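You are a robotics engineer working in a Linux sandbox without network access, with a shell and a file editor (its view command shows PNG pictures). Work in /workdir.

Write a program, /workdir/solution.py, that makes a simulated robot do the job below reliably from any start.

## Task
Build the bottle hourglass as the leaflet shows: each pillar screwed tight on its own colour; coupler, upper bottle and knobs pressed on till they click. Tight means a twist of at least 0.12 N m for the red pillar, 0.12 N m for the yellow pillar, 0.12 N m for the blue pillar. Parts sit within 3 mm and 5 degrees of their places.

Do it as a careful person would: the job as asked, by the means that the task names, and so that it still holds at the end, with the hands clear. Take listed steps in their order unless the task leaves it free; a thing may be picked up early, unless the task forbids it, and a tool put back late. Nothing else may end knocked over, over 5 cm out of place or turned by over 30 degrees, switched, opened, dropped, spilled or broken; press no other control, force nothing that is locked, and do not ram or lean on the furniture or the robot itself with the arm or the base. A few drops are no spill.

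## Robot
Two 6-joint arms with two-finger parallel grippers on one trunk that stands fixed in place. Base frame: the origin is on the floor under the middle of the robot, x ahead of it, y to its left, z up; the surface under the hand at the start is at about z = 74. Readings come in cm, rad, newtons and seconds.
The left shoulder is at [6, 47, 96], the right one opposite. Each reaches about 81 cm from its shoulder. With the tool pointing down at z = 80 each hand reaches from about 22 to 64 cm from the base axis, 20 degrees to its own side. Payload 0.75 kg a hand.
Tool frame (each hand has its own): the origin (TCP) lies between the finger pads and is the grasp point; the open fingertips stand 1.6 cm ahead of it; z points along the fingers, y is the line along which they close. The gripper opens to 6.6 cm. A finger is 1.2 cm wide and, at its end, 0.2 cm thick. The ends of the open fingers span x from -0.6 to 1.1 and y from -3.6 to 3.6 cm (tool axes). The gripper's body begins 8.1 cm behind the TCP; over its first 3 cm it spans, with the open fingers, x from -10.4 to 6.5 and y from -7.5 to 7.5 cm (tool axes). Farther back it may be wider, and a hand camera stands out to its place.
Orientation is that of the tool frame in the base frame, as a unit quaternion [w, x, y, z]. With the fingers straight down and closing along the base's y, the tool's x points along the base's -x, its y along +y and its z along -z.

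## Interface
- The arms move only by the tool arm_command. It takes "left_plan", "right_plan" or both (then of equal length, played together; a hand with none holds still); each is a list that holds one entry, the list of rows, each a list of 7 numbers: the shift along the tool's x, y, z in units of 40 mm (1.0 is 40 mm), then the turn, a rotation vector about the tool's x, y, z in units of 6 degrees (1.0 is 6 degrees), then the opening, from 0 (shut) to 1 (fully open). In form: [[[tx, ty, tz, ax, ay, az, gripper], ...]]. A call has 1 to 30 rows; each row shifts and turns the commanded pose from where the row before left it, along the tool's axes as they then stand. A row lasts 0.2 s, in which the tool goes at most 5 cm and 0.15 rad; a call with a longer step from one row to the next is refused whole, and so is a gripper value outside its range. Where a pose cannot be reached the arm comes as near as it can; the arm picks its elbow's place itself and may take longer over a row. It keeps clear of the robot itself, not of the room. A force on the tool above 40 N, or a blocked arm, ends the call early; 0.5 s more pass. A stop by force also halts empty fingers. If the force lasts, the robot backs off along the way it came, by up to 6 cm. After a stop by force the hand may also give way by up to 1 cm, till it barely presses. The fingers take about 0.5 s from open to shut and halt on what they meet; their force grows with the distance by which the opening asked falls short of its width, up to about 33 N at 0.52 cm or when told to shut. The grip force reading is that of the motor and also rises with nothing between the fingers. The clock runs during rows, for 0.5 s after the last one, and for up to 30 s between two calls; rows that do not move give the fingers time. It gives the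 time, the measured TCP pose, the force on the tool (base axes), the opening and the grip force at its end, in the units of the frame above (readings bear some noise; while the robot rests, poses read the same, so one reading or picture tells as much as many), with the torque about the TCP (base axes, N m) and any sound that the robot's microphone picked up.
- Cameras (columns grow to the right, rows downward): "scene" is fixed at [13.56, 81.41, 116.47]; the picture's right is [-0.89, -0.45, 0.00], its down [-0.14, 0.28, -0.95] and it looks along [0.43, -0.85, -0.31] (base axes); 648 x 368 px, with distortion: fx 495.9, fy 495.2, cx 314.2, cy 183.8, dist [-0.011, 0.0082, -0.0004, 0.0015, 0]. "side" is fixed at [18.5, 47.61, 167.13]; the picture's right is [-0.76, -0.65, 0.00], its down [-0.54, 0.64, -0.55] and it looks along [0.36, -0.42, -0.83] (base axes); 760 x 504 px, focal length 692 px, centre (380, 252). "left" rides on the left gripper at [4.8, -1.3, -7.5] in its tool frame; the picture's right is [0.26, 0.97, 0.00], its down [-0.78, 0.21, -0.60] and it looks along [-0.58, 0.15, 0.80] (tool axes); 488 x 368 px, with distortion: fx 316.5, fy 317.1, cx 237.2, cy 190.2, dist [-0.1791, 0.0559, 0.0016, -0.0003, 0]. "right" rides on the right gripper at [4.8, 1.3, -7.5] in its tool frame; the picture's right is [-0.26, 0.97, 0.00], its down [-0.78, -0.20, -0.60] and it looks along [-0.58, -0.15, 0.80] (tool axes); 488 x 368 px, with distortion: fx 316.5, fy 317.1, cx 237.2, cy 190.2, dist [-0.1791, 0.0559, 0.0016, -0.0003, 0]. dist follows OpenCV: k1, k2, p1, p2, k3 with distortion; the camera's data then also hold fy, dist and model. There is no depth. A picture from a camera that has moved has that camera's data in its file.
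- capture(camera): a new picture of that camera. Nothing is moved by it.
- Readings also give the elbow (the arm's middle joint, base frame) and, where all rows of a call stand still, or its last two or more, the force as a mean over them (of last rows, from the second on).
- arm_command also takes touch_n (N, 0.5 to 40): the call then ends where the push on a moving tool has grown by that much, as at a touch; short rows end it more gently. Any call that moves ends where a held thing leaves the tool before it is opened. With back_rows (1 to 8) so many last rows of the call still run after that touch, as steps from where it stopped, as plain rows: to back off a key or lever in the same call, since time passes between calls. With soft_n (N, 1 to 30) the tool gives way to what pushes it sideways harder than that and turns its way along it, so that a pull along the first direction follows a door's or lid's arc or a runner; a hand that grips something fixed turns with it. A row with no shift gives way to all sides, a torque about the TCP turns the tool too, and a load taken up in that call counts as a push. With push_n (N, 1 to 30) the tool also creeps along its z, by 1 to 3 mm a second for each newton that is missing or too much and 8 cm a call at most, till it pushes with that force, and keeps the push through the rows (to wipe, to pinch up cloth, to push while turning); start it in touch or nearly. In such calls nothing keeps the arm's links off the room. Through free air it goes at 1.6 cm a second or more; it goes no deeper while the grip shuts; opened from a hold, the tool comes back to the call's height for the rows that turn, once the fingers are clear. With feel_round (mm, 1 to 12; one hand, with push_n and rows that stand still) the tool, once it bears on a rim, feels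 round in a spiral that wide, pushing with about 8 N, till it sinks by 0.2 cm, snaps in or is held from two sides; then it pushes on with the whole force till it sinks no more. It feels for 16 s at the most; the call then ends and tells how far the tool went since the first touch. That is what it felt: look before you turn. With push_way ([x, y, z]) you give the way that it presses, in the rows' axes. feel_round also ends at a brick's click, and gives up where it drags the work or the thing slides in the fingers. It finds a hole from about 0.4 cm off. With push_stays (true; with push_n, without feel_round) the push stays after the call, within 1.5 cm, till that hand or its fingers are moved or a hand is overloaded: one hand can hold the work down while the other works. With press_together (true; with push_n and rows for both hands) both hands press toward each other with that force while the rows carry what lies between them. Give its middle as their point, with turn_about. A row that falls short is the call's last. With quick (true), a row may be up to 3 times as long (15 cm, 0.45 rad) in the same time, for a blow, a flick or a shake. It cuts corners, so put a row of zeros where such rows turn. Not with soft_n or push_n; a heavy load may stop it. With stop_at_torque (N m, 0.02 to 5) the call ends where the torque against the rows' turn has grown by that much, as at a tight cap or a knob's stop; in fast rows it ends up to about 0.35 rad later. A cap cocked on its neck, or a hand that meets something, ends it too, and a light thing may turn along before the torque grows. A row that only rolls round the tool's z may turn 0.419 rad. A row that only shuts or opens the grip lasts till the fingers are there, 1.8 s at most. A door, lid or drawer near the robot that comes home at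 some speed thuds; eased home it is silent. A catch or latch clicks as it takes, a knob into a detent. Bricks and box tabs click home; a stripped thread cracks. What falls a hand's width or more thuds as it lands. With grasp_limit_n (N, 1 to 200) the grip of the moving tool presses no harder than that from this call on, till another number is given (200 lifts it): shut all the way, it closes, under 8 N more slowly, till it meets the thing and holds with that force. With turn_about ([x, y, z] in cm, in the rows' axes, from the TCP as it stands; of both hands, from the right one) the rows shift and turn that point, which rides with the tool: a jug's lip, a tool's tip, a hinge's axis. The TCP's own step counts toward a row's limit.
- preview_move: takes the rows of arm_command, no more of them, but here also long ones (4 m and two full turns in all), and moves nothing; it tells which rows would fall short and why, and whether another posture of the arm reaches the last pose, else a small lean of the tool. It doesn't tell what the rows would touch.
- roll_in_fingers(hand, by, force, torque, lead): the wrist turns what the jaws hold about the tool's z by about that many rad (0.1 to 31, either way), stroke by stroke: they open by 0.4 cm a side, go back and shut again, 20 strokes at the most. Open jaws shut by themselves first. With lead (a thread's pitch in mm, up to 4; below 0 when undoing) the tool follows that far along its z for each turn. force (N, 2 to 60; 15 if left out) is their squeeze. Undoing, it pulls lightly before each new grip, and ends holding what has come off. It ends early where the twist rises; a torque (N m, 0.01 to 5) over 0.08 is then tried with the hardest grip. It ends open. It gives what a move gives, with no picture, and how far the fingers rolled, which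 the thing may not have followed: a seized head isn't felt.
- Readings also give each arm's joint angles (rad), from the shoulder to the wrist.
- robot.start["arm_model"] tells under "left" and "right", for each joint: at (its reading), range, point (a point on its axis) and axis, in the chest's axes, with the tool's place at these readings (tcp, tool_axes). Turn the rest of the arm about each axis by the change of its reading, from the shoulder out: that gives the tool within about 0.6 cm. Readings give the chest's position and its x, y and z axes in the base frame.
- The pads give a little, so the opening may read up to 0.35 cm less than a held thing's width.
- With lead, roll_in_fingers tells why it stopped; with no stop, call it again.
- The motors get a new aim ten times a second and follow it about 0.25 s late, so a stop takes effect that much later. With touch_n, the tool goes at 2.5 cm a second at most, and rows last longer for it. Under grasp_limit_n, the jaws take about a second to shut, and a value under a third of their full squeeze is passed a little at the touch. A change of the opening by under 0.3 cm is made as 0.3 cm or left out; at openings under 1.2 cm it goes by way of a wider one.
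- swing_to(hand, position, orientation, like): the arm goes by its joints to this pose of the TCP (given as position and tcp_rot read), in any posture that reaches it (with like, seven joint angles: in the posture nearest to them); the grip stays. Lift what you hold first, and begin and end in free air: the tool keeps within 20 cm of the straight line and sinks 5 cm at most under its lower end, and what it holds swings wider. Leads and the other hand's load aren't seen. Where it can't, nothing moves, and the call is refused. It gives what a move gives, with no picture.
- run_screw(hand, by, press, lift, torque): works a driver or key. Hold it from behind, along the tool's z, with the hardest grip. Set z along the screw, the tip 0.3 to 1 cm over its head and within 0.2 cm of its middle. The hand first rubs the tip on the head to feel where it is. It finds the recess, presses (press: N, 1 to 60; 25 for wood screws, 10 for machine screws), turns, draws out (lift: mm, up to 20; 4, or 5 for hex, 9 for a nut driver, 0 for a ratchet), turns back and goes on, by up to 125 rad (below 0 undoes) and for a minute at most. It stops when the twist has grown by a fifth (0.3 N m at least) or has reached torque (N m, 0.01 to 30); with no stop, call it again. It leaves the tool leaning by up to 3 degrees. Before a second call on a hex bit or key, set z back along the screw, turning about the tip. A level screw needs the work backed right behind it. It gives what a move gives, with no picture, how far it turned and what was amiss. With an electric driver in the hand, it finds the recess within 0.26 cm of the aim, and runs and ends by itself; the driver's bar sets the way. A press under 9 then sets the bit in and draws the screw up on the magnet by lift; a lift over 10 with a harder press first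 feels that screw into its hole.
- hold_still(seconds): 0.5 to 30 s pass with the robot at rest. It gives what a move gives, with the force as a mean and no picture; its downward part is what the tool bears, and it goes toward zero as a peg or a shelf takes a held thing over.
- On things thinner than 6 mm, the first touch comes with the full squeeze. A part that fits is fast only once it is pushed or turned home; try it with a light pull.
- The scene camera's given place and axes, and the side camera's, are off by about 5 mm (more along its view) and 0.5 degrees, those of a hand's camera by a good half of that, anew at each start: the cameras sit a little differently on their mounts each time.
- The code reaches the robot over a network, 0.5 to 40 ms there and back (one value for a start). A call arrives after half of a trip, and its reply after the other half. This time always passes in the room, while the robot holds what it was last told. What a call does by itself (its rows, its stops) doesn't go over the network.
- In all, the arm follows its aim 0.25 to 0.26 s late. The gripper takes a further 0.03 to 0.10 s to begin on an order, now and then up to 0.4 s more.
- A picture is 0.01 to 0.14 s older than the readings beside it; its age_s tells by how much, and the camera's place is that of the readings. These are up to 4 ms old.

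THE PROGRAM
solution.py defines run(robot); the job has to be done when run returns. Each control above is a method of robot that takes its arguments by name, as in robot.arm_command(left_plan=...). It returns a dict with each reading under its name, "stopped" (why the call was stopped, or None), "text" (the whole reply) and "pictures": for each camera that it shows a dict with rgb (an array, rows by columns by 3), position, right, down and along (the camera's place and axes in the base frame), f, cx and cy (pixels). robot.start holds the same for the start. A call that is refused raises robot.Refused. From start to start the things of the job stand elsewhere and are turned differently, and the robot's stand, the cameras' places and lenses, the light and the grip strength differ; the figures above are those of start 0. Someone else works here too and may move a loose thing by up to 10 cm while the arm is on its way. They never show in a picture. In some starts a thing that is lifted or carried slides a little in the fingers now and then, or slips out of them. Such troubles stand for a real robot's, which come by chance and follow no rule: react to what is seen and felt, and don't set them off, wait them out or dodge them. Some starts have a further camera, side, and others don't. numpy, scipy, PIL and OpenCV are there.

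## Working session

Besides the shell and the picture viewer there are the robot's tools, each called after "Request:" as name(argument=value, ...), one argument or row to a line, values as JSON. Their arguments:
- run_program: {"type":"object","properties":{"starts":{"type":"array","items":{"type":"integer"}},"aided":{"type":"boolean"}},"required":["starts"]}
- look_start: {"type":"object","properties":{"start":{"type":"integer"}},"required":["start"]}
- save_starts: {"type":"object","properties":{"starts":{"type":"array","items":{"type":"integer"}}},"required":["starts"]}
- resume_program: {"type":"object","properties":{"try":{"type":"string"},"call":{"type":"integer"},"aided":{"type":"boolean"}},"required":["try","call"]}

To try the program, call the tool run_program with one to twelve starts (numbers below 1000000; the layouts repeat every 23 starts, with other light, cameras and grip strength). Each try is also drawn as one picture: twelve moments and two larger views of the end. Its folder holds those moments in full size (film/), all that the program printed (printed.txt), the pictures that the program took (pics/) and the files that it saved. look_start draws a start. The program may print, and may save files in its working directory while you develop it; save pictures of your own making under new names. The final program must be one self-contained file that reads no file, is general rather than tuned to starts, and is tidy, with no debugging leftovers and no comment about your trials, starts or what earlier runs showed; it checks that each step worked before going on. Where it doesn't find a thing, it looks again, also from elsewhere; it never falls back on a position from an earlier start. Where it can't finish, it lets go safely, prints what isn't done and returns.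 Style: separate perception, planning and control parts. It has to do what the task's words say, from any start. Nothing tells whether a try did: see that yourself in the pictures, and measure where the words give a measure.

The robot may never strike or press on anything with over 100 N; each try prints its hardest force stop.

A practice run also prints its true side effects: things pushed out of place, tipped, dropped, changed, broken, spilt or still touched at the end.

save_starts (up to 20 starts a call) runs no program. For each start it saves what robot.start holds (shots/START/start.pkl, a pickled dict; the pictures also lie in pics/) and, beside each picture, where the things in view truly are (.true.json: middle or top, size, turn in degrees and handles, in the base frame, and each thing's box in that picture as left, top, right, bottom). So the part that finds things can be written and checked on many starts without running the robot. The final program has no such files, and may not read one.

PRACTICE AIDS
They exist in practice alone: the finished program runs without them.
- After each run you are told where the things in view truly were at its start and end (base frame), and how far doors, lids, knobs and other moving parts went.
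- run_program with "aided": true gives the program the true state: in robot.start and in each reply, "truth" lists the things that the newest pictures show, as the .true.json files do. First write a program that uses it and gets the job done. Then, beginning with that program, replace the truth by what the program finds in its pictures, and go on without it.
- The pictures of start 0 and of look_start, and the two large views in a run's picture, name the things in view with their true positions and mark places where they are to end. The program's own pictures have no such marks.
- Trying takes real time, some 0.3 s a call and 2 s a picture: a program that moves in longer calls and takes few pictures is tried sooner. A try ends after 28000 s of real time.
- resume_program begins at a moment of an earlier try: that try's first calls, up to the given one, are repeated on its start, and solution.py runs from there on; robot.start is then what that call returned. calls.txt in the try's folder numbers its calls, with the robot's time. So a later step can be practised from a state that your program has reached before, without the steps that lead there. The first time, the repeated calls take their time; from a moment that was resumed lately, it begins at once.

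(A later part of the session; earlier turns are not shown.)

```bash
cd /workdir; cat src/00_head.py src/10_geometry.py src/20_shapes.py src/25_arm.py
```

```text
"""Builds the bottle hourglass of the leaflet with two soft-jointed arms and their hand cameras.

Lengths are in cm and angles in rad. A pose is a 4 x 4 matrix in the base frame. The file has
five parts: geometry, models of the parts and the arms, perception, planning and control; the
steps of the leaflet come last.
"""
import copy
import functools
import itertools
from dataclasses import dataclass, field

import cv2
import numpy as np
from scipy.linalg import block_diag
from scipy.ndimage import minimum_filter, uniform_filter1d
from scipy.spatial import ConvexHull, KDTree
from scipy.spatial.transform import Rotation


# ======================================================================================
# Geometry
# ======================================================================================

UP = np.array([0.0, 0.0, 1.0])
DEG = np.pi / 180


def unit(v):
    v = np.asarray(v, float)
    return v / (np.linalg.norm(v, axis=-1, keepdims=True) + 1e-12)


def turn(rotation_vector):
    return cv2.Rodrigues(np.asarray(rotation_vector, float))[0]


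def turn_vector(matrix):
    return Rotation.from_matrix(matrix).as_rotvec()


def about_y(angle):
    c, s = np.cos(angle), np.sin(angle)
    return np.array([[c, 0, s], [0, 1, 0], [-s, 0, c]])


def about_z(angle):
    c, s = np.cos(angle), np.sin(angle)
    return np.array([[c, -s, 0], [s, c, 0], [0, 0, 1]])


def make_pose(position=(0, 0, 0), rotation=np.eye(3)):
    pose = np.eye(4)
    pose[:3, :3], pose[:3, 3] = rotation, position
    return pose


def small_pose(change):
    """The pose of a shift and a rotation vector, six numbers."""
    return make_pose(change[:3], turn(change[3:6]))


def inverse(pose):
    return make_pose(-pose[:3, :3].T @ pose[:3, 3], pose[:3, :3].T)


def transform(pose, points):
    return np.asarray(points, float) @ pose[:3, :3].T + pose[:3, 3]


def shifted(pose, shift):
    return make_pose(pose[:3, 3] + shift, pose[:3, :3])


def nudged(pose, change):
    """Shifts a pose and turns it about its own origin, both along the outer axes."""
    return make_pose(pose[:3, 3] + change[:3], turn(change[3:6]) @ pose[:3, :3])


def difference(pose, reference):
    """The change that nudges the reference onto the pose."""
    return np.r_[pose[:3, 3] - reference[:3, 3], turn_vector(pose[:3, :3] @ reference[:3, :3].T)]


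def turned_about(pose, point, rotation):
    return make_pose(point + rotation @ (pose[:3, 3] - point), rotation @ pose[:3, :3])


def aligning(source, target):
    """The least rotation that takes one unit vector to another."""
    axis = np.cross(source, target)
    if np.linalg.norm(axis) < 1e-6 and source @ target < 0:
        return turn(np.pi * unit(np.cross(source, [0.6, 0.8, 0.1])))
    return turn(unit(axis) * np.arctan2(np.linalg.norm(axis), source @ target))


def heading(vector):
    return np.arctan2(vector[1], vector[0])


def level(angle):
    return np.array([np.cos(angle), np.sin(angle), 0.0])


def wrapped(angle, period=2 * np.pi):
    return (angle + period / 2) % period - period / 2


def tilt_of(pose):
    return np.arccos(np.clip(pose[2, 2], -1, 1))


def leaning(azimuth, pitch):
    """The turn of a hand that points along an azimuth, pitched down, with its camera below."""
    return about_z(azimuth) @ about_y(np.pi / 2 + pitch)



# ======================================================================================
# Models
# ======================================================================================

LEFT, RIGHT = 1, -1
TABLE = 74.0
TRAY_FLOOR = 74.6
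PILLAR_CIRCLE = 5.6
PILLAR_COLOURS = ("red", "yellow", "blue")


def along_polyline(corners, spacing):
    """Points about evenly spread along a chain of corners."""
    corners = np.asarray(corners, float)
    return np.vstack([np.linspace(a, b, int(np.linalg.norm(b - a) / spacing) + 1, endpoint=False)
                      for a, b in zip(corners, corners[1:])] + [corners[-1:]])


def circle(radius, count, centre=(0, 0)):
    angles = np.arange(count) * 2 * np.pi / count
    return np.c_[np.cos(angles), np.sin(angles)] * radius + centre


def rectangle(x0, x1, y0, y1):
    return np.array([(x0, y0), (x1, y0), (x1, y1), (x0, y1)], float)


def at_height(points, height):
    return np.c_[points, np.full(len(points), height)]


class Outline:
    """The signed distance to polygons in a plane, read from a table."""

    CELL = 0.03

    def __init__(self, *polygons):
        self.low, self.high = polygons[0].min(0) - 1.5, polygons[0].max(0) + 1.5
        mask = np.zeros(((self.high - self.low) / self.CELL + 2).astype(int)[::-1], np.uint8)
        cv2.fillPoly(mask, [np.round((p - self.low) / self.CELL).astype(np.int32) for p in polygons], 1)
        self.table = self.CELL * (cv2.distanceTransform(1 - mask, cv2.DIST_L2, 0)
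                                  - cv2.distanceTransform(mask, cv2.DIST_L2, 0))

    def distance(self, u, v):
        near_u, near_v = np.clip(u, self.low[0], self.high[0]), np.clip(v, self.low[1], self.high[1])
        rows, columns = (near_v - self.low[1]) / self.CELL + 0.5, (near_u - self.low[0]) / self.CELL + 0.5
        return self.table[rows.astype(int), columns.astype(int)] + np.hypot(u - near_u, v - near_v)


class Convex:
    """The convex hull of some corners."""

    def __init__(self, corners, spacing=None):
        self.points = corners = np.asarray(corners, float)
        self.looks, self.clear, self.middle = [self], False, corners.mean(0)
        hull = ConvexHull(corners)
        self.planes = np.unique(hull.equations.round(4), axis=0)
        if spacing:
            shares = np.array([(a, b, 24 - a - b) for a in range(25) for b in range(25 - a)]) / 24
            dense = np.vstack([shares @ corners[face] for face in hull.simplices])
            kept = np.unique(np.round(dense / spacing), axis=0, return_index=True)[1]
            self.points = np.vstack([corners, dense[kept]])

    def distance(self, points):
        return (points @ self.planes[:, :3].T + self.planes[:, 3]).max(-1)


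def box(xs, ys, zs, spacing=None):
    return Convex(list(itertools.product(xs, ys, zs)), spacing)


class Lathe:
    """A turned shape. Its profile lists radius, height and the material from there to the next."""

    symmetry = 48

    def __init__(self, *profile, showing=()):
        self.profile = np.array([corner[:2] for corner in profile], float)
        self.materials = [corner[2] for corner in profile]
        self.radius, self.height = self.profile.max(0)
        self.middle = UP * self.height / 2
        self.looks, self.clear = [self, *showing], "glass" in self.materials
        self.outline = Outline(np.vstack([self.profile, self.profile[:1], self.profile[:1] * [-1, 1],
                                          self.profile[::-1] * [-1, 1], self.profile[:1] * [-1, 1]]))
        self.points = np.vstack([at_height(circle(r, int(r * 7) + 4), z)
                                 for r, z in along_polyline(self.profile, 1.0)])

    def distance(self, points):
        return self.outline.distance(np.hypot(points[..., 0], points[..., 1]), points[..., 2])


class Plate:
    """A flat shape with round holes, each as radius and centre, and round spots of other materials."""

    def __init__(self, corners, height, material, symmetry=1, holes=(), spots=(), showing=()):
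        self.corners, self.height, self.material, self.symmetry = corners, height, material, symmetry
        self.holes, self.spots, self.looks, self.clear = list(holes), list(spots), [self, *showing], False
        self.radius, self.middle = np.linalg.norm(corners, axis=1).max(), UP * height / 2
        self.outline = Outline(corners, *[circle(r, 24, centre) for r, centre in holes])
        rim = along_polyline(np.vstack([corners, corners[:1]]), 1.0)
        self.points = np.vstack([at_height(rim, 0), at_height(rim, height)])

    def distance(self, points):
        across = self.outline.distance(points[..., 0], points[..., 1])
        return np.maximum(across, np.abs(points[..., 2] - self.height / 2) - self.height / 2)


def tube(outer, inner, height, material, base=0.0):
    return Lathe((inner, base, material), (outer, base, material), (outer, height, material), (inner, height, material))


def flipped(profile):
    """The profile of a turned shape that stands on its head."""
    height = max(z for _, z, _ in profile)
    return [(r, height - z, below[2]) for (r, z, _), below in zip(profile, profile[-1:] + profile[:-1])][::-1]


def pillar_shape(colour):
    return Lathe((0, 0, "brass"), (0.35, 0, "brass"), (0.35, 0.85, "wood"), (0.95, 0.85, "wood"),
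                 (0.95, 1.3, "wood"), (0.68, 2.5, "wood"), (0.71, 4.04, colour), (0.71, 6.63, "wood"),
                 (0.72, 10, "wood"), (0.64, 15.05, "wood"), (1.13, 16.03, colour), (1.13, 18.5, "wood"),
                 (0.8, 19.07, "wood"), (0.8, 19.89, "wood"), (0.38, 19.89, "brass"), (0.38, 22.62, "brass"),
                 (0, 22.7, "brass"))


def yoke_shape():
    half = np.array([(0.94, 1.63), (1.25, 1.43), (2.4, 1.1), (6.2, 1.1), (6.8, 0.55)])
    arm = at_height(np.vstack([half * [1, -1], half[:0:-1]]), 0)
    corners = np.vstack([arm @ about_z(k * 120 * DEG).T for k in range(3)])[:, :2]
    return Plate(corners, 1.0, "wood", 3, [(0.75, (0, 0))] + [(0.43, centre) for centre in PILLAR_SPOTS])


PILLAR_SPOTS = circle(PILLAR_CIRCLE, 3)
FOOT = Plate(circle(7.8, 90), 2.2, "wood", 1, [(0.7, (0, 0))] + [(0.38, centre) for centre in PILLAR_SPOTS],
             [(1.455, centre, colour) for centre, colour in zip(PILLAR_SPOTS, PILLAR_COLOURS)])
PILLARS = {colour: pillar_shape(colour) for colour in PILLAR_COLOURS}
YOKE = yoke_shape()
CUP_PROFILE = [(0, 0, "beech"), (0.55, 0, "beech"), (0.67, 0.12, "beech"), (0.67, 0.85, "cork"), (2.68, 0.85, "cork"),
               (2.68, 2.29, "cork"), (2.26, 2.29, "cork"), (2.26, 1.29, "cork"), (0, 1.29, "cork")]
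BOTTLE_PROFILE = [(0, 0, "glass"), (1.95, 0, "glass"), (2.19, 0.25, "glass"), (2.19, 5.16, "glass"), (1.8, 6.1, "glass"),
                  (1.27, 6.8, "glass"), (0.92, 7.25, "glass"), (0.92, 9, "glass"), (0, 9, "glass")]
LOWER_CUP, UPPER_CUP = Lathe(*CUP_PROFILE), Lathe(*flipped(CUP_PROFILE))
SAND_BOTTLE = Lathe(*BOTTLE_PROFILE, showing=[tube(1.93, 0, 4.18, "sand", 0.6)])
EMPTY_BOTTLE = Lathe(*flipped(BOTTLE_PROFILE), showing=[tube(2.25, 2.19, 5.0, "tape", 4.3)])
COUPLER = Lathe((0, 1.4, "brass"), (0.97, 1.4, "black"), (0.97, 0, "black"), (1.27, 0, "black"), (1.39, 0.12, "black"),
                (1.39, 2.19, "brass"), (1.39, 2.61, "black"), (1.39, 2.88, "black"), (1.27, 3.0, "black"),
                (0.97, 3.0, "black"), (0.97, 1.6, "brass"), (0, 1.6, "brass"))
COLLAR = tube(0.96, 0.48, 0.8, "brass")
KNOB = Lathe((0, 1.2, "hole"), (0.42, 1.2, "hole"), (0.42, 0, "beech"), (0.63, 0, "beech"), (0.77, 0.08, "beech"),
             (1.01, 0.5, "beech"), (1.09, 1.0, "beech"), (1.01, 1.5, "beech"), (0.77, 1.93, "beech"),
             (0.42, 2.21, "beech"), (0, 2.31, "beech"))


@dataclass(eq=False)
class Body:
    """A shape with its pose, as far as it is known."""

    name: str
    shape: object
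    pose: np.ndarray = None

    @property
    def middle(self):
        return transform(self.pose, self.shape.middle)


def tray_fittings(pegs, sockets):
    """The floor, back wall, rims, pegs and sockets of a tray, as bodies placed in its frame."""
    walls = [box((14.5, 15), (-13, 13), (0, 4.2)), box((-15, -14.6), (-13, 13), (0, 1.1)),
             box((-15, 15), (-13, -12.6), (0, 1.1)), box((-15, 15), (12.6, 13), (0, 1.1))]
    stands = [(tube(0.32, 0, 0.6, "grey"), spot) for spot in pegs] + sockets
    return ([Body("tray floor", box((-15, 15), (-13, 13), (0, 0.6), 1.2), np.eye(4))]
            + [Body("tray wall", shape, np.eye(4)) for shape in walls]
            + [Body("stand", shape, make_pose([*spot, 0.6])) for shape, spot in stands])


TRAY = Plate(rectangle(-15, 15, -13, 13), 1.1, "grey", showing=[Plate(rectangle(14.5, 15, -13, 13), 4.2, "grey")])
TRAY_FITTINGS = {
    LEFT: tray_fittings(itertools.product((-12, -6.7), (1, 5.2, 9.4)),
                        [(tube(1.55, 1.05, 2.5, "grey"), (9.3, y)) for y in (-8, 0, 8)]),
    RIGHT: tray_fittings([], [(tube(1.8, 1.0, 1.5, "grey"), (8, -7)), (tube(1.8, 0.75, 0.9, "grey"), (-10, 7.5))])}
ROOM = [Body("robot platform", box((-40, 18), (-70, 70), (0, 84)), np.eye(4)),
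        Body("leaflet", box((73.5, 100), (-70, 70), (0, 103)), np.eye(4))]


class Gripper:
    """The hull of a hand in its tool frame: convex pieces, and points on them with their padding."""

    FINGER = ((1.47, -0.12, 0.85, 0.0, 0.2), (-3.6, -1.9, 1.85, 0.44, 2.25),
              (-5.1, -2.58, 2.7, 0.57, 2.5), (-6.0, -1.85, 1.9, 0.65, 2.3), (-7.5, -1.85, 1.85, 0.0, 2.3))

    def __init__(self, side):
        self.side = side
        levels = [np.array([(x, y, z) for x in (x0, x1) for y in (y0, y1)]) for z, x0, x1, y0, y1 in self.FINGER]
        stretches = (np.vstack(levels[:2]), 0.5), (np.vstack(levels[1:4]), 0.8), (np.vstack(levels[3:]), 1.3)
        self.fingers = [(Convex(corners * [1, way, 1], spacing), way)
                        for corners, spacing in stretches for way in (1, -1)]
        self.housing = [box((-1.65, 1.65), (-7.6, 7.6), (-9.9, -7.5), 1.6),
                        box((1.6, 6.35), (-1.3 * side - 1, -1.3 * side + 1), (-10.5, -7.2), 1.3),
                        box((-10.5, -4), (-2.3, 2.3), (-14.2, -9.2), 1.6),
                        box((-3.8, 2.9), (-3, 3), (-22, -8.7), 3)]

    def pieces(self, opening):
        """The convex pieces, each with its place in the tool frame."""
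        return ([(shape, np.array([0, way * opening / 2, 0])) for shape, way in self.fingers]
                + [(shape, np.zeros(3)) for shape in self.housing])

    def cloud(self, opening):
        pieces = self.pieces(opening)
        padding = [np.full(len(shape.points), 0.2 * (shape in self.housing)) for shape, _ in pieces]
        return np.vstack([shape.points + place for shape, place in pieces]), np.concatenate(padding)

class ArmModel:
    """Kinematics of one arm, as its motors read it and as it truly stands.

    The true hand differs from the reading by an offset in each joint and a slight lean of the
    shoulder; the camera sits a little off its given place. These errors are calibrated.
    """

    ERROR_SPREAD = np.r_[np.array([1.2, 0.7, 0.7, 3, 3, 3]) * DEG,
                         [0.15] * 3, [0.3 * DEG] * 3, [0.3] * 3, [0.3 * DEG] * 3]
    ELBOW_STRAIGHT = 0.28
    LINK = box((-4, 4), (-4, 4), (-3, 32))

    def __init__(self, name, start):
        model = start["arm_model"][name]
        real = [0, 1, 3, 4, 5, 6]
        points, at = np.array(model["point"]), np.array(model["at"])
        self.name = name
        self.side = 1 if name == "left" else -1
        self.shoulder = points[1] + start["chest position"]
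        self.limits = np.array(model["range"])[real].T
        self.upper = np.linalg.norm(points[3] - points[1])
        self.fore = np.linalg.norm(points[5] - points[3])
        self.hand = np.linalg.norm(model["tcp"] - points[5])
        outward = level(-self.side * at[0])
        self.crank = np.arctan2((points[3] - points[1]) @ outward, points[3][2] - points[1][2]) - at[1]
        self.mount = inverse(self.read_pose(at[real])) @ camera_pose(start["pictures"][name])
        self.errors = np.zeros(18)
        self.gripper = Gripper(self.side)

    def chain(self, q):
        """The joints' axes, the elbow, the wrist and the tool's pose."""
        waist = about_z(-self.side * q[0])
        elbow = self.shoulder + waist @ about_y(q[1] + self.crank)[:, 2] * self.upper
        forearm = waist @ about_y(q[1] + q[2])
        wrist = elbow + forearm[:, 2] * self.fore
        rolled = forearm @ about_z(-self.side * q[3])
        tool = rolled @ about_y(q[4]) @ about_z(-self.side * q[5])
        axes = np.array([-self.side * UP, waist[:, 1], waist[:, 1], -self.side * forearm[:, 2],
                         rolled[:, 1], -self.side * tool[:, 2]])
        return axes, elbow, wrist, make_pose(wrist + tool[:, 2] * self.hand, tool)

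    def read_pose(self, q):
        return self.chain(q)[3]

    def jacobian(self, q):
        axes, elbow, wrist, tool = self.chain(q)
        pivots = np.array([self.shoulder, self.shoulder, elbow, wrist, wrist, wrist])
        return np.c_[np.cross(axes, tool[:3, 3] - pivots), axes].T

    def stand(self, errors):
        return make_pose(self.shoulder) @ small_pose(errors[6:12]) @ make_pose(-self.shoulder)

    def true_pose(self, q, errors=None):
        errors = self.errors if errors is None else errors
        return self.stand(errors) @ self.read_pose(q + errors[:6])

    def true_mount(self, errors=None):
        return self.mount @ small_pose((self.errors if errors is None else errors)[12:])

    def true_camera(self, q, given, errors=None):
        """Where the camera truly is, from the place that comes with its picture."""
        errors = self.errors if errors is None else errors
        return self.true_pose(q, errors) @ inverse(self.read_pose(q)) @ given @ small_pose(errors[12:])

    def readings_for(self, pose):
        """The two sets of joint readings, elbow up, at which the motors read this pose."""
        reach = pose[:3, 3] - pose[:3, 2] * self.hand - self.shoulder
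        span, a, b = np.linalg.norm(reach), self.upper, self.fore
        if not 15 < span < a + b - 0.01:
            return []
        azimuth, slope = heading(reach), np.arctan2(np.hypot(*reach[:2]), reach[2])
        upper = slope - np.arccos((a * a + span * span - b * b) / (2 * a * span)) - self.crank
        fore = slope + np.arccos((b * b + span * span - a * a) / (2 * b * span))
        wrist = (about_z(azimuth) @ about_y(fore)).T @ pose[:3, :3]
        return [np.array([-self.side * azimuth, upper, fore - upper,
                          -self.side * np.arctan2(sign * wrist[1, 2], sign * wrist[0, 2]),
                          sign * np.arccos(np.clip(wrist[2, 2], -1, 1)),
                          -self.side * np.arctan2(sign * wrist[2, 1], -sign * wrist[2, 0])]) for sign in (1, -1)]

    def nearest_reading(self, pose, like):
        return min(self.readings_for(pose), key=lambda q: np.abs(q - like).sum(), default=like)

    def postures(self, pose):
        """The joint readings, well within their ranges, at which the true hand has this pose."""
        found = [q - self.errors[:6] for q in self.readings_for(inverse(self.stand(self.errors)) @ pose)]
        return [q for q in found if q[2] - self.crank > self.ELBOW_STRAIGHT
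                and np.all(q > self.limits[0] + 0.06) and np.all(q < self.limits[1] - 0.06)]

    def nearest_posture(self, pose, like):
        return min(self.postures(pose), key=lambda q: np.abs(q - like).sum(), default=None)

    def trace(self, q, poses, spacing=1.5):
        """The postures along straight lines from q through poses; None marks where they break off."""
        start = self.true_pose(q)
        for pose in poses:
            change = difference(pose, start)
            count = int(max(np.linalg.norm(change[:3]), 20 * np.linalg.norm(change[3:])) / spacing) + 1
            for part in np.arange(1, count + 1) / count:
                last, q = q, self.nearest_posture(nudged(start, change * part), q)
                if q is None or np.abs(q - last).max() > 0.3 * spacing:
                    yield None
                    return
                yield q
            start = pose

    def line(self, q, poses):
        found = list(self.trace(q, poses))
        return None if found[-1] is None else found

    def strain(self, q):
        """How ill a posture suits fine work: a straight wrist or elbow, or a twisted forearm."""
        return (4 * max(0.0, 0.35 - abs(q[4])) + 2 * max(0.0, 0.55 - q[2] + self.crank)
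                + 0.1 * abs(q[3]) + 0.5 * max(0.0, abs(q[3]) - 1.9) + 0.5 * max(0.0, abs(q[4]) - 1.3))

    def links(self, q):
        """The poses of the upper arm, the forearm and the tool, each with z along it."""
        _, elbow, wrist, tool = self.chain(q + self.errors[:6])
        waist = about_z(-self.side * (q[0] + self.errors[0]))
        stand = self.stand(self.errors)
        return (stand @ make_pose(self.shoulder, waist @ about_y(q[1] + self.crank)),
                stand @ make_pose(elbow, waist @ about_y(q[1] + q[2])), stand @ tool)

    def bodies(self, q, opening):
        upper, forearm, tool = self.links(q)
        return ([Body("finger" if shape not in self.gripper.housing else "hand", shape, tool @ make_pose(place))
                 for shape, place in self.gripper.pieces(opening)]
                + [Body("arm", self.LINK, upper), Body("arm", self.LINK, forearm)])

    def gravity_torques(self, q):
        """The torque of the arm's weight about each joint, N m."""
        axes, elbow, wrist, tool = self.chain(q)
        hand, forearm, upper = 6.0 * tool[:3, 2], 1.3 * (wrist - elbow), 2.0 * (elbow - self.shoulder)
        levers = np.array([hand * 0, hand + forearm + upper, hand + forearm, hand, hand, hand])
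        return 0.098 * np.sum(axes * np.cross(levers, -UP), axis=1)


def camera_pose(picture):
    u, _, vt = np.linalg.svd(np.c_[picture["right"], picture["down"], picture["along"]])
    return make_pose(picture["position"], u @ vt)
```

```bash
cd /workdir; cat src/28_colours.py src/30_vision.py src/35_calibration.py
```

```text
# Each material's colours, from pale to deep, as log(red / green) and log(blue / green), and their scatter.
COLOURS = {"red": ((0.5, -0.05), (1.6, -0.45), 0.18), "yellow": ((0.04, -0.35), (0.33, -1.95), 0.14),
           "blue": ((-0.03, 0.3), (-0.35, 0.8), 0.16), "wood": ((0.14, -0.1), (0.55, -0.5), 0.11),
           "brass": ((0.03, -0.22), (0.35, -1.4), 0.11), "cork": ((0.21, -0.33), (0.48, -0.85), 0.09),
           "sand": ((0.38, -0.35), (0.75, -1.7), 0.14), "beech": ((0.11, -0.28), (0.33, -0.5), 0.08),
           "black": ((0.0, 0.0), (0.06, -0.1), 0.1), "grey": ((0.0, 0.02), (0.04, -0.04), 0.08),
           "tape": ((0.05, -0.07), (0.17, -0.24), 0.07)}
# By how much, at least, the log of the brightness lies under that of the picture as a whole.
DARKNESS = {"black": 0.15}
DULL = ("wood", "black", "glass")


# ======================================================================================
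# Perception
# ======================================================================================

@dataclass
class Edges:
    """Points on the edges of a shape, each with a second point along its edge and a third on its face."""

    points: np.ndarray
    ahead: np.ndarray
    inside: np.ndarray
    materials: np.ndarray

    @staticmethod
    def of(points, along, inward, material):
        return Edges(points, points + 0.02 * unit(along), points + 0.02 * unit(inward), np.full(len(points), material))

    @staticmethod
    def joined(pieces):
        return Edges(*[np.concatenate(column) for column in zip(*[vars(p).values() for p in pieces])])

    def where(self, kept):
        return Edges(*[column[kept] for column in vars(self).values()])

    def moved(self, pose):
        return Edges(transform(pose, self.points), transform(pose, self.ahead), transform(pose, self.inside), self.materials)


def lathe_edges(shape, eye, spacing):
    """The rims, paint borders and side contours of a turned shape, as seen from an eye in its frame."""
    corners, pieces = shape.profile, []
    steps = np.roll(corners, -1, axis=0) - corners
    normals = unit(steps[:, ::-1] * [1, -1])
    for k, (radius, height) in enumerate(corners):
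        material, before = shape.materials[k], shape.materials[k - 1]
        if radius > 0:
            outward = at_height(circle(1, int(2 * np.pi * radius / spacing) + 6), 0)
            points, along = outward * radius + height * UP, np.cross(UP, outward)
            seen = [np.sum((eye - points) * (outward * r + z * UP), axis=1) > 0 for r, z in normals[[k - 1, k]]]
            bend = normals[k - 1] @ steps[k] / np.linalg.norm(steps[k])
            marked = seen[0] & seen[1] & (material != before or normals[k - 1] @ normals[k] < 0.7)
            faces = (before, -steps[k - 1]), (material, steps[k])
            for side, (face, (r, z)) in enumerate(faces):
                kept = seen[side] & ~seen[1 - side] & (bend < 0) | marked & (side == (before in DULL))
                pieces.append(Edges.of(points, along, outward * r + z * UP, face).where(kept))
        if normals[k, 0] > 0.2:
            count = int(np.linalg.norm(steps[k]) / spacing) + 1
            r, z = (corners[k] + np.outer((np.arange(count) + 0.5) / count, steps[k])).T
            cosine = (r - normals[k, 1] / normals[k, 0] * (eye[2] - z)) / max(np.hypot(*eye[:2]), 1e-6)
            for way in (1, -1):
                angles = heading(eye) + way * np.arccos(np.clip(cosine, -1, 1))
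                outward = np.c_[np.cos(angles), np.sin(angles), 0 * angles]
                pieces.append(Edges.of(outward * r[:, None] + np.outer(z, UP), outward * steps[k, 0] + steps[k, 1] * UP,
                                       -outward * normals[k, 0] - normals[k, 1] * UP, material).where(abs(cosine) < 0.97))
    return Edges.joined(pieces)


def plate_edges(shape, eye, spacing):
    """The outline of a plate and the holes and paint spots on the face that an eye in its frame sees."""
    near, far = (shape.height, 0) if eye[2] > shape.height / 2 else (0, shape.height)
    rim = along_polyline(np.vstack([shape.corners, shape.corners[:1]]), 1.5 * spacing)
    middles, along = (rim[1:] + rim[:-1]) / 2, at_height(np.diff(rim, axis=0), 0)
    inward = np.cross(UP, along)
    facing = np.sum((eye - at_height(middles, far)) * inward, axis=1) < 0
    pieces = [Edges.of(at_height(middles, near), along, inward, shape.material),
              Edges.of(at_height(middles, far), along, 0 * along + (near - far) * UP, shape.material).where(facing)]
    for radius, centre, material in [(*hole, "hole") for hole in shape.holes] + shape.spots:
        outward = at_height(circle(1, int(2 * np.pi * radius / spacing) + 6), 0)
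        pieces.append(Edges.of(outward * radius + [*centre, near], np.cross(UP, outward), -outward, material))
    return Edges.joined(pieces)


def hidden(points, eyes, bodies, margin):
    """Which points are hidden from their eyes, found by stepping along the lines of sight."""
    rays = eyes - points
    lengths = np.linalg.norm(rays, axis=1)
    rays, covered = rays / lengths[:, None], np.zeros(len(points), bool)
    for body in bodies:
        into = inverse(body.pose)
        starts, ways = transform(into, points), rays @ into[:3, :3].T + 1e-9
        bounds = np.array([body.shape.points.min(0) - 0.3, body.shape.points.max(0) + 0.3])
        crossings = np.sort((bounds[:, None] - starts) / ways, axis=0)
        first, last = np.maximum(crossings[0].max(1), 0.2), np.minimum(crossings[1].min(1), lengths - 2)
        rows = np.flatnonzero((first < last) & ~covered)
        if len(rows):
            travel = np.linspace(first[rows], last[rows], 8 + 2 * int((last - first)[rows].max()))
            distances = body.shape.distance(starts[rows] + travel[..., None] * ways[rows])
            covered[rows] = np.any(distances < np.minimum(margin, 0.25 * travel - 0.1), axis=0)
    return covered


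def colour_likeness(rgb, material):
    """How like a material each pixel's colour is, from 0 to 255."""
    pale, deep, scatter = COLOURS[material]
    red, green, blue = cv2.split(np.log(rgb + 8))
    u, v, (du, dv) = red - green - pale[0], blue - green - pale[1], np.subtract(deep, pale).tolist()
    share = np.clip((u * du + v * dv) / (du * du + dv * dv), 0, 1)
    misfit = ((u - share * du) ** 2 + (v - share * dv) ** 2) / scatter ** 2
    if material in DARKNESS:
        misfit += (np.maximum(green - np.median(green[::8, ::8]) + DARKNESS[material], 0) / 0.25) ** 2
    return (255 * np.exp(-misfit / 2)).astype(np.uint8)


class Picture:
    """A picture with its camera, and the pieces of the robot that may be in the way."""

    def __init__(self, data, arm, q, robot_bodies):
        self.arm, self.q, self.given, self.robot_bodies = arm, q, camera_pose(data), robot_bodies
        self.camera, self.maps = arm.true_camera(q, self.given), {}
        self.focal = np.array([data["f"], data.get("fy", data["f"])])
        self.centre = np.array([data["cx"], data["cy"]])
        self.distortion = np.array(data.get("dist", np.zeros(5)), float)
        self.size = np.array(data["rgb"].shape[1::-1])
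        self.rgb = cv2.GaussianBlur(data["rgb"].astype(np.float32), (0, 0), 0.7)
        dx, dy = [cv2.Sobel(self.rgb, cv2.CV_32F, *order, scale=1 / 8) for order in ((1, 0), (0, 1))]
        self.slopes = np.dstack([(dx * dx).sum(2), 2 * (dx * dy).sum(2), (dy * dy).sum(2)])

    def project(self, points, camera=None):
        """Pixels of points; those far out of view come to lie outside the picture."""
        seen = transform(inverse(self.camera if camera is None else camera), points)
        flat = np.clip(seen[..., :2] / np.maximum(seen[..., 2:], 0.01), -1.4, 1.4)
        k1, k2, p1, p2, k3 = self.distortion
        x, y = flat[..., 0], flat[..., 1]
        r = x * x + y * y
        skew = np.stack([2 * p1 * x * y + p2 * (r + 2 * x * x), p1 * (r + 2 * y * y) + 2 * p2 * x * y], axis=-1)
        return (flat * (1 + r * (k1 + r * (k2 + r * k3)))[..., None] + skew) * self.focal + self.centre

    def on_level(self, pixels, height):
        """The points at a height that are seen at these pixels."""
        matrix = np.array([[self.focal[0], 0, self.centre[0]], [0, self.focal[1], self.centre[1]], [0, 0, 1]])
        flat = cv2.undistortPoints(np.asarray(pixels, float).reshape(-1, 1, 2), matrix, self.distortion)[:, 0]
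        rays = at_height(flat, 1) @ self.camera[:3, :3].T
        return self.camera[:3, 3] + rays * (height - self.camera[2, 3]) / np.minimum(rays[:, 2:], -0.01)

    def within(self, pixels, border=3):
        return np.all((pixels > border) & (pixels < self.size - border), axis=-1)

    def shows(self, points, others=()):
        shown = self.within(self.project(points))
        shown[shown] = ~hidden(points[shown], self.camera[:3, 3], [*self.robot_bodies, *others], 0.15)
        return shown

    def outline(self, body, step):
        """The edges that a body turns to the camera, about `step` pixels apart."""
        eye = transform(inverse(body.pose), self.camera[:3, 3])
        spacing = step * np.linalg.norm(self.camera[:3, 3] - body.middle) / self.focal[0]
        edges = Edges.joined([(lathe_edges if isinstance(look, Lathe) else plate_edges)(look, eye, spacing)
                              for look in body.shape.looks]).moved(body.pose)
        return edges.where(~hidden(edges.points, self.camera[:3, 3], opaque([body]), -0.07))

    def edges(self, body, others, step=4.0):
        """The edges of a body that are in view."""
        edges = self.outline(body, step)
        return edges.where(self.shows(edges.points, opaque([other for other in others if other is not body])))

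    def trace(self, edges):
        """The pixels of edges, and their normals in the picture, pointing off their faces."""
        pixels = self.project(edges.points)
        normals = unit(self.project(edges.ahead) - pixels)[:, ::-1] * [1, -1]
        return pixels, normals * np.where(np.sum(normals * (self.project(edges.inside) - pixels), axis=1) > 0, -1, 1)[:, None]

    def fits(self, edges, normals, spots):
        """How well each edge, with its normal, suits the picture at each of a row of pixels."""
        slopes, (x, y) = sample(self.slopes, spots), normals.T[..., None].astype(np.float32)
        across = slopes[..., 0] * (1.7 * x * x - 0.7) + slopes[..., 1] * (1.7 * x * y) + slopes[..., 2] * (1.7 * y * y - 0.7)
        strength = np.sqrt(np.maximum(across, 0))
        return strength / (strength + 5) * self.likeness(edges.materials, spots - 1.5 * normals[:, None])

    def vote(self, edges, reach):
        """The shift in pixels, up to `reach`, at which the edges fit the picture best."""
        pixels, normals = self.trace(edges)
        ticks = np.arange(-int(reach), int(reach) + 1) * 1.0
        shifts = np.stack(np.meshgrid(ticks, ticks), axis=-1).reshape(-1, 2)
        scores = self.fits(edges, normals, pixels[:, None] + shifts).mean(0)
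        return shifts[np.argmax(scores * (1 - 0.15 * np.sum(shifts ** 2, axis=1) / max(reach, 1) ** 2))]

    def likeness(self, materials, spots):
        """How well the colours at some pixels suit the materials, one material for each row of them."""
        found = np.ones(spots.shape[:2], np.float32)
        for material in set(materials) & set(COLOURS):
            found[materials == material] = 0.2 + 0.8 / 255 * sample(self.map(material), spots[materials == material])
        return found

    def map(self, material):
        if material not in self.maps:
            self.maps[material] = colour_likeness(self.rgb, material)
        return self.maps[material]

    def free_view(self):
        """A mask of the pixels that the camera's own fingers leave free."""
        if "free" not in self.maps:
            mask = self.maps["free"] = np.pad(np.ones(self.size[::-1] - 8, np.uint8), 4)
            for body in self.robot_bodies:
                points = transform(body.pose, body.shape.points)
                if body.name == "finger" and np.linalg.norm(body.pose[:3, 3] - self.camera[:3, 3]) < 12:
                    cv2.fillConvexPoly(mask, cv2.convexHull(self.project(points).astype(np.int32)), 0)
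        return self.maps["free"]

    def match(self, edges, reach, shift=(0, 0)):
        """For each edge, the offset along its normal to the step in colour that suits it best, and a weight."""
        pixels, normals = self.trace(edges)
        ticks = np.arange(-np.ceil(reach) - 1, np.ceil(reach) + 1.1, 0.5)
        spots = (pixels + shift)[:, None] + ticks[:, None] * normals[:, None]
        colours = sum(sample(self.rgb, spots + side * normals[:, None, ::-1] * [1, -1], cv2.INTER_CUBIC)
                      for side in (-1, 0, 1)) / 3
        slopes = np.linalg.norm(colours[:, 2:] - colours[:, :-2], axis=2)
        before, slope, after = slopes[:, :-2], slopes[:, 1:-1], slopes[:, 2:]
        weights = ((slope >= before) & (slope > after) & (slope > 2)) * slope / (slope + 6)
        weights *= self.likeness(edges.materials, spots[:, 2:-2] - 1.5 * normals[:, None])
        best = np.arange(len(pixels)), np.argmax(weights * np.exp(-0.7 * (ticks[2:-2] / reach) ** 2), axis=1)
        finer = 0.25 * (before - after)[best] / np.minimum((before - 2 * slope + after)[best], -1e-6)
        return ticks[2:-2][best[1]] + np.clip(finer, -0.3, 0.3) + normals @ shift, weights[best]


def sample(image, spots, interpolation=cv2.INTER_LINEAR):
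    return cv2.remap(image, spots.astype(np.float32), None, interpolation, borderMode=cv2.BORDER_REPLICATE)


def opaque(bodies):
    return [Body(body.name, look, body.pose) for body in bodies for look in body.shape.looks if not look.clear]


STILL = np.full(6, 1e-4)


@dataclass
class Guess:
    """Bodies that move as one, and the spread of their shift and of their turn about a pivot, along some axes."""

    bodies: list
    spread: np.ndarray
    pivot: np.ndarray = None
    axes: np.ndarray = field(default_factory=lambda: np.eye(3))
    support: np.ndarray = None


def share_found(guess):
    """The share of a fitted guess's edges that lie on edges in the pictures; few edges count for less."""
    return guess.support.sum() / (len(guess.support) + 4)


class Fit:
    """Moves guessed bodies, and the cameras a little, till their edges lie on the edges in the pictures."""

    CAMERA_SPREAD = np.array([0.12] * 3 + [0.2 * DEG] * 3)
    BANDS = (3.5, 3.0, 2.5, 2.0, 2.0)
    EDGE_NOISE = 0.5

    def __init__(self, pictures, guesses, others=(), camera_spread=CAMERA_SPREAD):
        self.pictures, self.guesses = pictures, guesses
        self.others = list({*others, *[body for guess in guesses for body in guess.bodies]})
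        self.pivots = [guess.bodies[0].middle if guess.pivot is None else guess.pivot for guess in guesses]
        self.pivots += [picture.camera[:3, 3] for picture in pictures]
        scales = [np.kron(np.eye(2), guess.axes) / guess.spread for guess in guesses]
        cameras = np.broadcast_to(camera_spread, (len(pictures), 6))
        self.prior = block_diag(*[scale @ scale.T for scale in scales], np.diag(cameras.ravel() ** -2))
        self.changes = np.zeros((len(self.pivots), 6))
        self.leeway = [np.linalg.norm(guess.spread[:3]) + 0.2 for guess in guesses]

    def run(self, reach=28):
        """Each guess is first searched for, up to `reach` pixels off; with none it is only refined."""
        for stage, band in list(enumerate(self.BANDS))[0 if reach else 3:]:
            pairs = []
            for (i, guess), (k, picture) in itertools.product(enumerate(self.guesses), enumerate(self.pictures)):
                edges = Edges.joined([picture.edges(body, self.others) for body in guess.bodies])
                if len(edges.points) < 8:
                    continue
                scale = picture.focal[0] / np.linalg.norm(edges.points.mean(0) - picture.camera[:3, 3])
                shift = np.zeros(2) if stage else picture.vote(edges, min(1.3 * self.leeway[i] * scale + 2, reach))
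                pixels, normals = picture.trace(edges)
                offsets, weights = picture.match(edges, band, shift)
                pairs.append([i, k, edges.points, normals, np.sum(pixels * normals, axis=1) + offsets, weights])
            for softness in (band / 2 if stage else 8, band / 2, band / 3):
                misses = self.improve(pairs, softness)
        for i, guess in enumerate(self.guesses):
            fits = [np.minimum(pair[5] / 0.5, 1) / (1 + miss ** 4) for pair, miss in zip(pairs, misses) if pair[0] == i]
            guess.support = np.concatenate(fits + [np.zeros(0)])
        return self

    def improve(self, pairs, softness):
        """One Gauss-Newton step; it gives each edge's miss in pixels."""
        normal, gradient, misses = self.prior.copy(), self.prior @ self.changes.ravel(), []
        for i, k, points, normals, targets, weights in pairs:
            picture, j = self.pictures[k], len(self.guesses) + k
            offsets = np.sum(picture.project(points + 0.01 * np.eye(4, 3)[:, None]) * normals, axis=2)
            slopes, miss = (offsets[:3] - offsets[3]).T / 0.01, offsets[3] - targets
            jacobian = np.zeros((len(points), *self.changes.shape))
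            jacobian[:, i] = np.c_[slopes, np.cross(points - self.pivots[i], slopes)]
            jacobian[:, j] = -np.c_[slopes, np.cross(points - self.pivots[j], slopes)]
            jacobian = jacobian.reshape(len(points), -1)
            weighted = jacobian.T * weights / (1 + (miss / softness) ** 2) ** 2 / self.EDGE_NOISE ** 2
            normal, gradient = normal + weighted @ jacobian, gradient + weighted @ miss
            misses.append(miss)
        self.covariance = np.linalg.inv(normal)
        steps = -(self.covariance @ gradient).reshape(-1, 6)
        motions = [make_pose(pivot) @ small_pose(step) @ make_pose(-pivot) for pivot, step in zip(self.pivots, steps)]
        for guess, motion in zip(self.guesses, motions):
            for body in guess.bodies:
                body.pose = motion @ body.pose
        for picture, motion in zip(self.pictures, motions[len(self.guesses):]):
            picture.camera = motion @ picture.camera
        for pair in pairs:
            pair[2] = transform(motions[pair[0]], pair[2])
        self.changes, self.pivots = self.changes + steps, self.pivots + steps[:, :3]
        return misses


def paint_spots(picture, colour, height):
    """The middles of the patches of a paint that are about as large as a ring on the foot."""
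    hue, saturation, value = cv2.split(cv2.cvtColor(picture.rgb.astype(np.uint8), cv2.COLOR_RGB2HSV))
    mask = {"red": ((hue < 5) | (hue > 168)) & (saturation > 90) & (value > 90),
            "yellow": (hue > 19) & (hue < 36) & (saturation > 100) & (value > 120),
            "blue": (hue > 103) & (hue < 135) & (saturation > 60) & (value > 60)}[colour]
    for contour in cv2.findContours(mask.astype(np.uint8), cv2.RETR_EXTERNAL, cv2.CHAIN_APPROX_NONE)[0]:
        if len(contour) > 15:
            middle, radius = cv2.minEnclosingCircle(picture.on_level(contour, height)[:, :2].astype(np.float32))
            if 1.0 < radius < 2.1:
                yield np.array([*middle, TABLE])


def find_foot(picture, others):
    """The foot's pose as this picture shows it, from any two of its coloured rings, or None."""
    spots = [list(paint_spots(picture, colour, TABLE + FOOT.height)) for colour in PILLAR_COLOURS]
    best, camera = (0.55, None, picture.camera), picture.camera
    for i, j in ((0, 1), (1, 2), (2, 0)):
        side = PILLAR_SPOTS[j] - PILLAR_SPOTS[i]
        for a, b in itertools.product(spots[i], spots[j]):
            if abs(np.linalg.norm(b - a) / np.linalg.norm(side) - 1) < 0.15 and best[0] < 0.8:
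                rotation = about_z(heading(b - a) - heading(side))
                middle = (a + b) / 2 - rotation[:, :2] @ (PILLAR_SPOTS[i] + side / 2)
                foot, picture.camera = Body("foot", FOOT, make_pose(middle, rotation)), camera
                guess = Guess([foot], STILL)
                for _ in range(2):
                    Fit([picture], [guess], others, Calibration.LOOSE).run(reach=3)
                if len(guess.support) > 80 and guess.support.mean() > best[0]:
                    best = guess.support.mean(), foot.pose, picture.camera
    picture.camera = best[2]
    return best[1]


class Calibration:
    """Learns the errors of both arms, and the foot's place, from where the cameras see the foot.

    The foot gets a new place whenever it may have moved.
    """

    LOOSE = np.array([3.0] * 3 + [4 * DEG] * 3)
    NOISE = np.array([0.04] * 3 + [0.08 * DEG] * 3)

    def __init__(self, arms):
        self.arms, self.sightings, self.places = arms, [], []

    @property
    def foot_pose(self):
        return make_pose([*self.places[-1][:2], TABLE], about_z(self.places[-1][2]))

    def new_place(self, pose):
        self.places.append(np.array([*pose[:2, 3], heading(pose[:, 0])]))

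    def add(self, picture, frame, others):
        """Takes in a picture whose camera has been fitted to the frame, the bodies fixed on the foot."""
        guess = Guess(frame, STILL)
        fit = Fit([picture], [guess], others, self.LOOSE).run(reach=0)
        if guess.support.sum() < 60 or guess.support.mean() < 0.5:
            return False
        arm, q, given = picture.arm, picture.q, picture.given
        camera = arm.true_camera(q, given)
        slopes = np.zeros((6, len(self.arms), len(arm.errors)))
        slopes[:, self.arms.index(arm)] = np.transpose([
            difference(arm.true_camera(q, given, arm.errors + 1e-4 * change), camera) / 1e-4
            for change in np.eye(len(arm.errors))])
        weight = np.linalg.inv(fit.covariance[6:, 6:] + np.diag(self.NOISE ** 2))
        self.sightings.append((arm, q, given, inverse(frame[0].pose) @ picture.camera,
                               slopes.reshape(6, -1), weight, len(self.places) - 1))
        for _ in range(4):
            self.improve()
        return True

    def improve(self):
        """One Gauss-Newton step over all sightings, in which those that disagree count little."""
        errors = np.concatenate([arm.errors for arm in self.arms])
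        prior = np.tile(ArmModel.ERROR_SPREAD, len(self.arms)) ** -2
        normal = np.diag(np.r_[prior, np.full(3 * len(self.places), 0.01)])
        gradient, self.surprises = np.r_[prior * errors, np.zeros(3 * len(self.places))], []
        for arm, q, given, seen, slopes, weight, place in self.sightings:
            x, y, yaw = self.places[place]
            measured = make_pose([x, y, TABLE], about_z(yaw)) @ seen
            miss = difference(arm.true_camera(q, given), measured)
            moves = np.zeros((6, len(self.places), 3))
            moves[:, place] = np.c_[np.eye(6, 2), np.r_[np.cross(UP, measured[:3, 3] - [x, y, 0]), UP]]
            jacobian = np.c_[slopes, -moves.reshape(6, -1)]
            self.surprises.append(np.sqrt(miss @ weight @ miss))
            weighted = jacobian.T @ weight / max(1.0, self.surprises[-1] / 4)
            normal, gradient = normal + weighted @ jacobian, gradient + weighted @ miss
        step = -np.linalg.solve(normal, gradient)
        for arm, values in zip(self.arms, np.split(errors + step[:len(errors)], len(self.arms))):
            arm.errors = values
        self.places = list(self.places + step[len(errors):].reshape(-1, 3))
```

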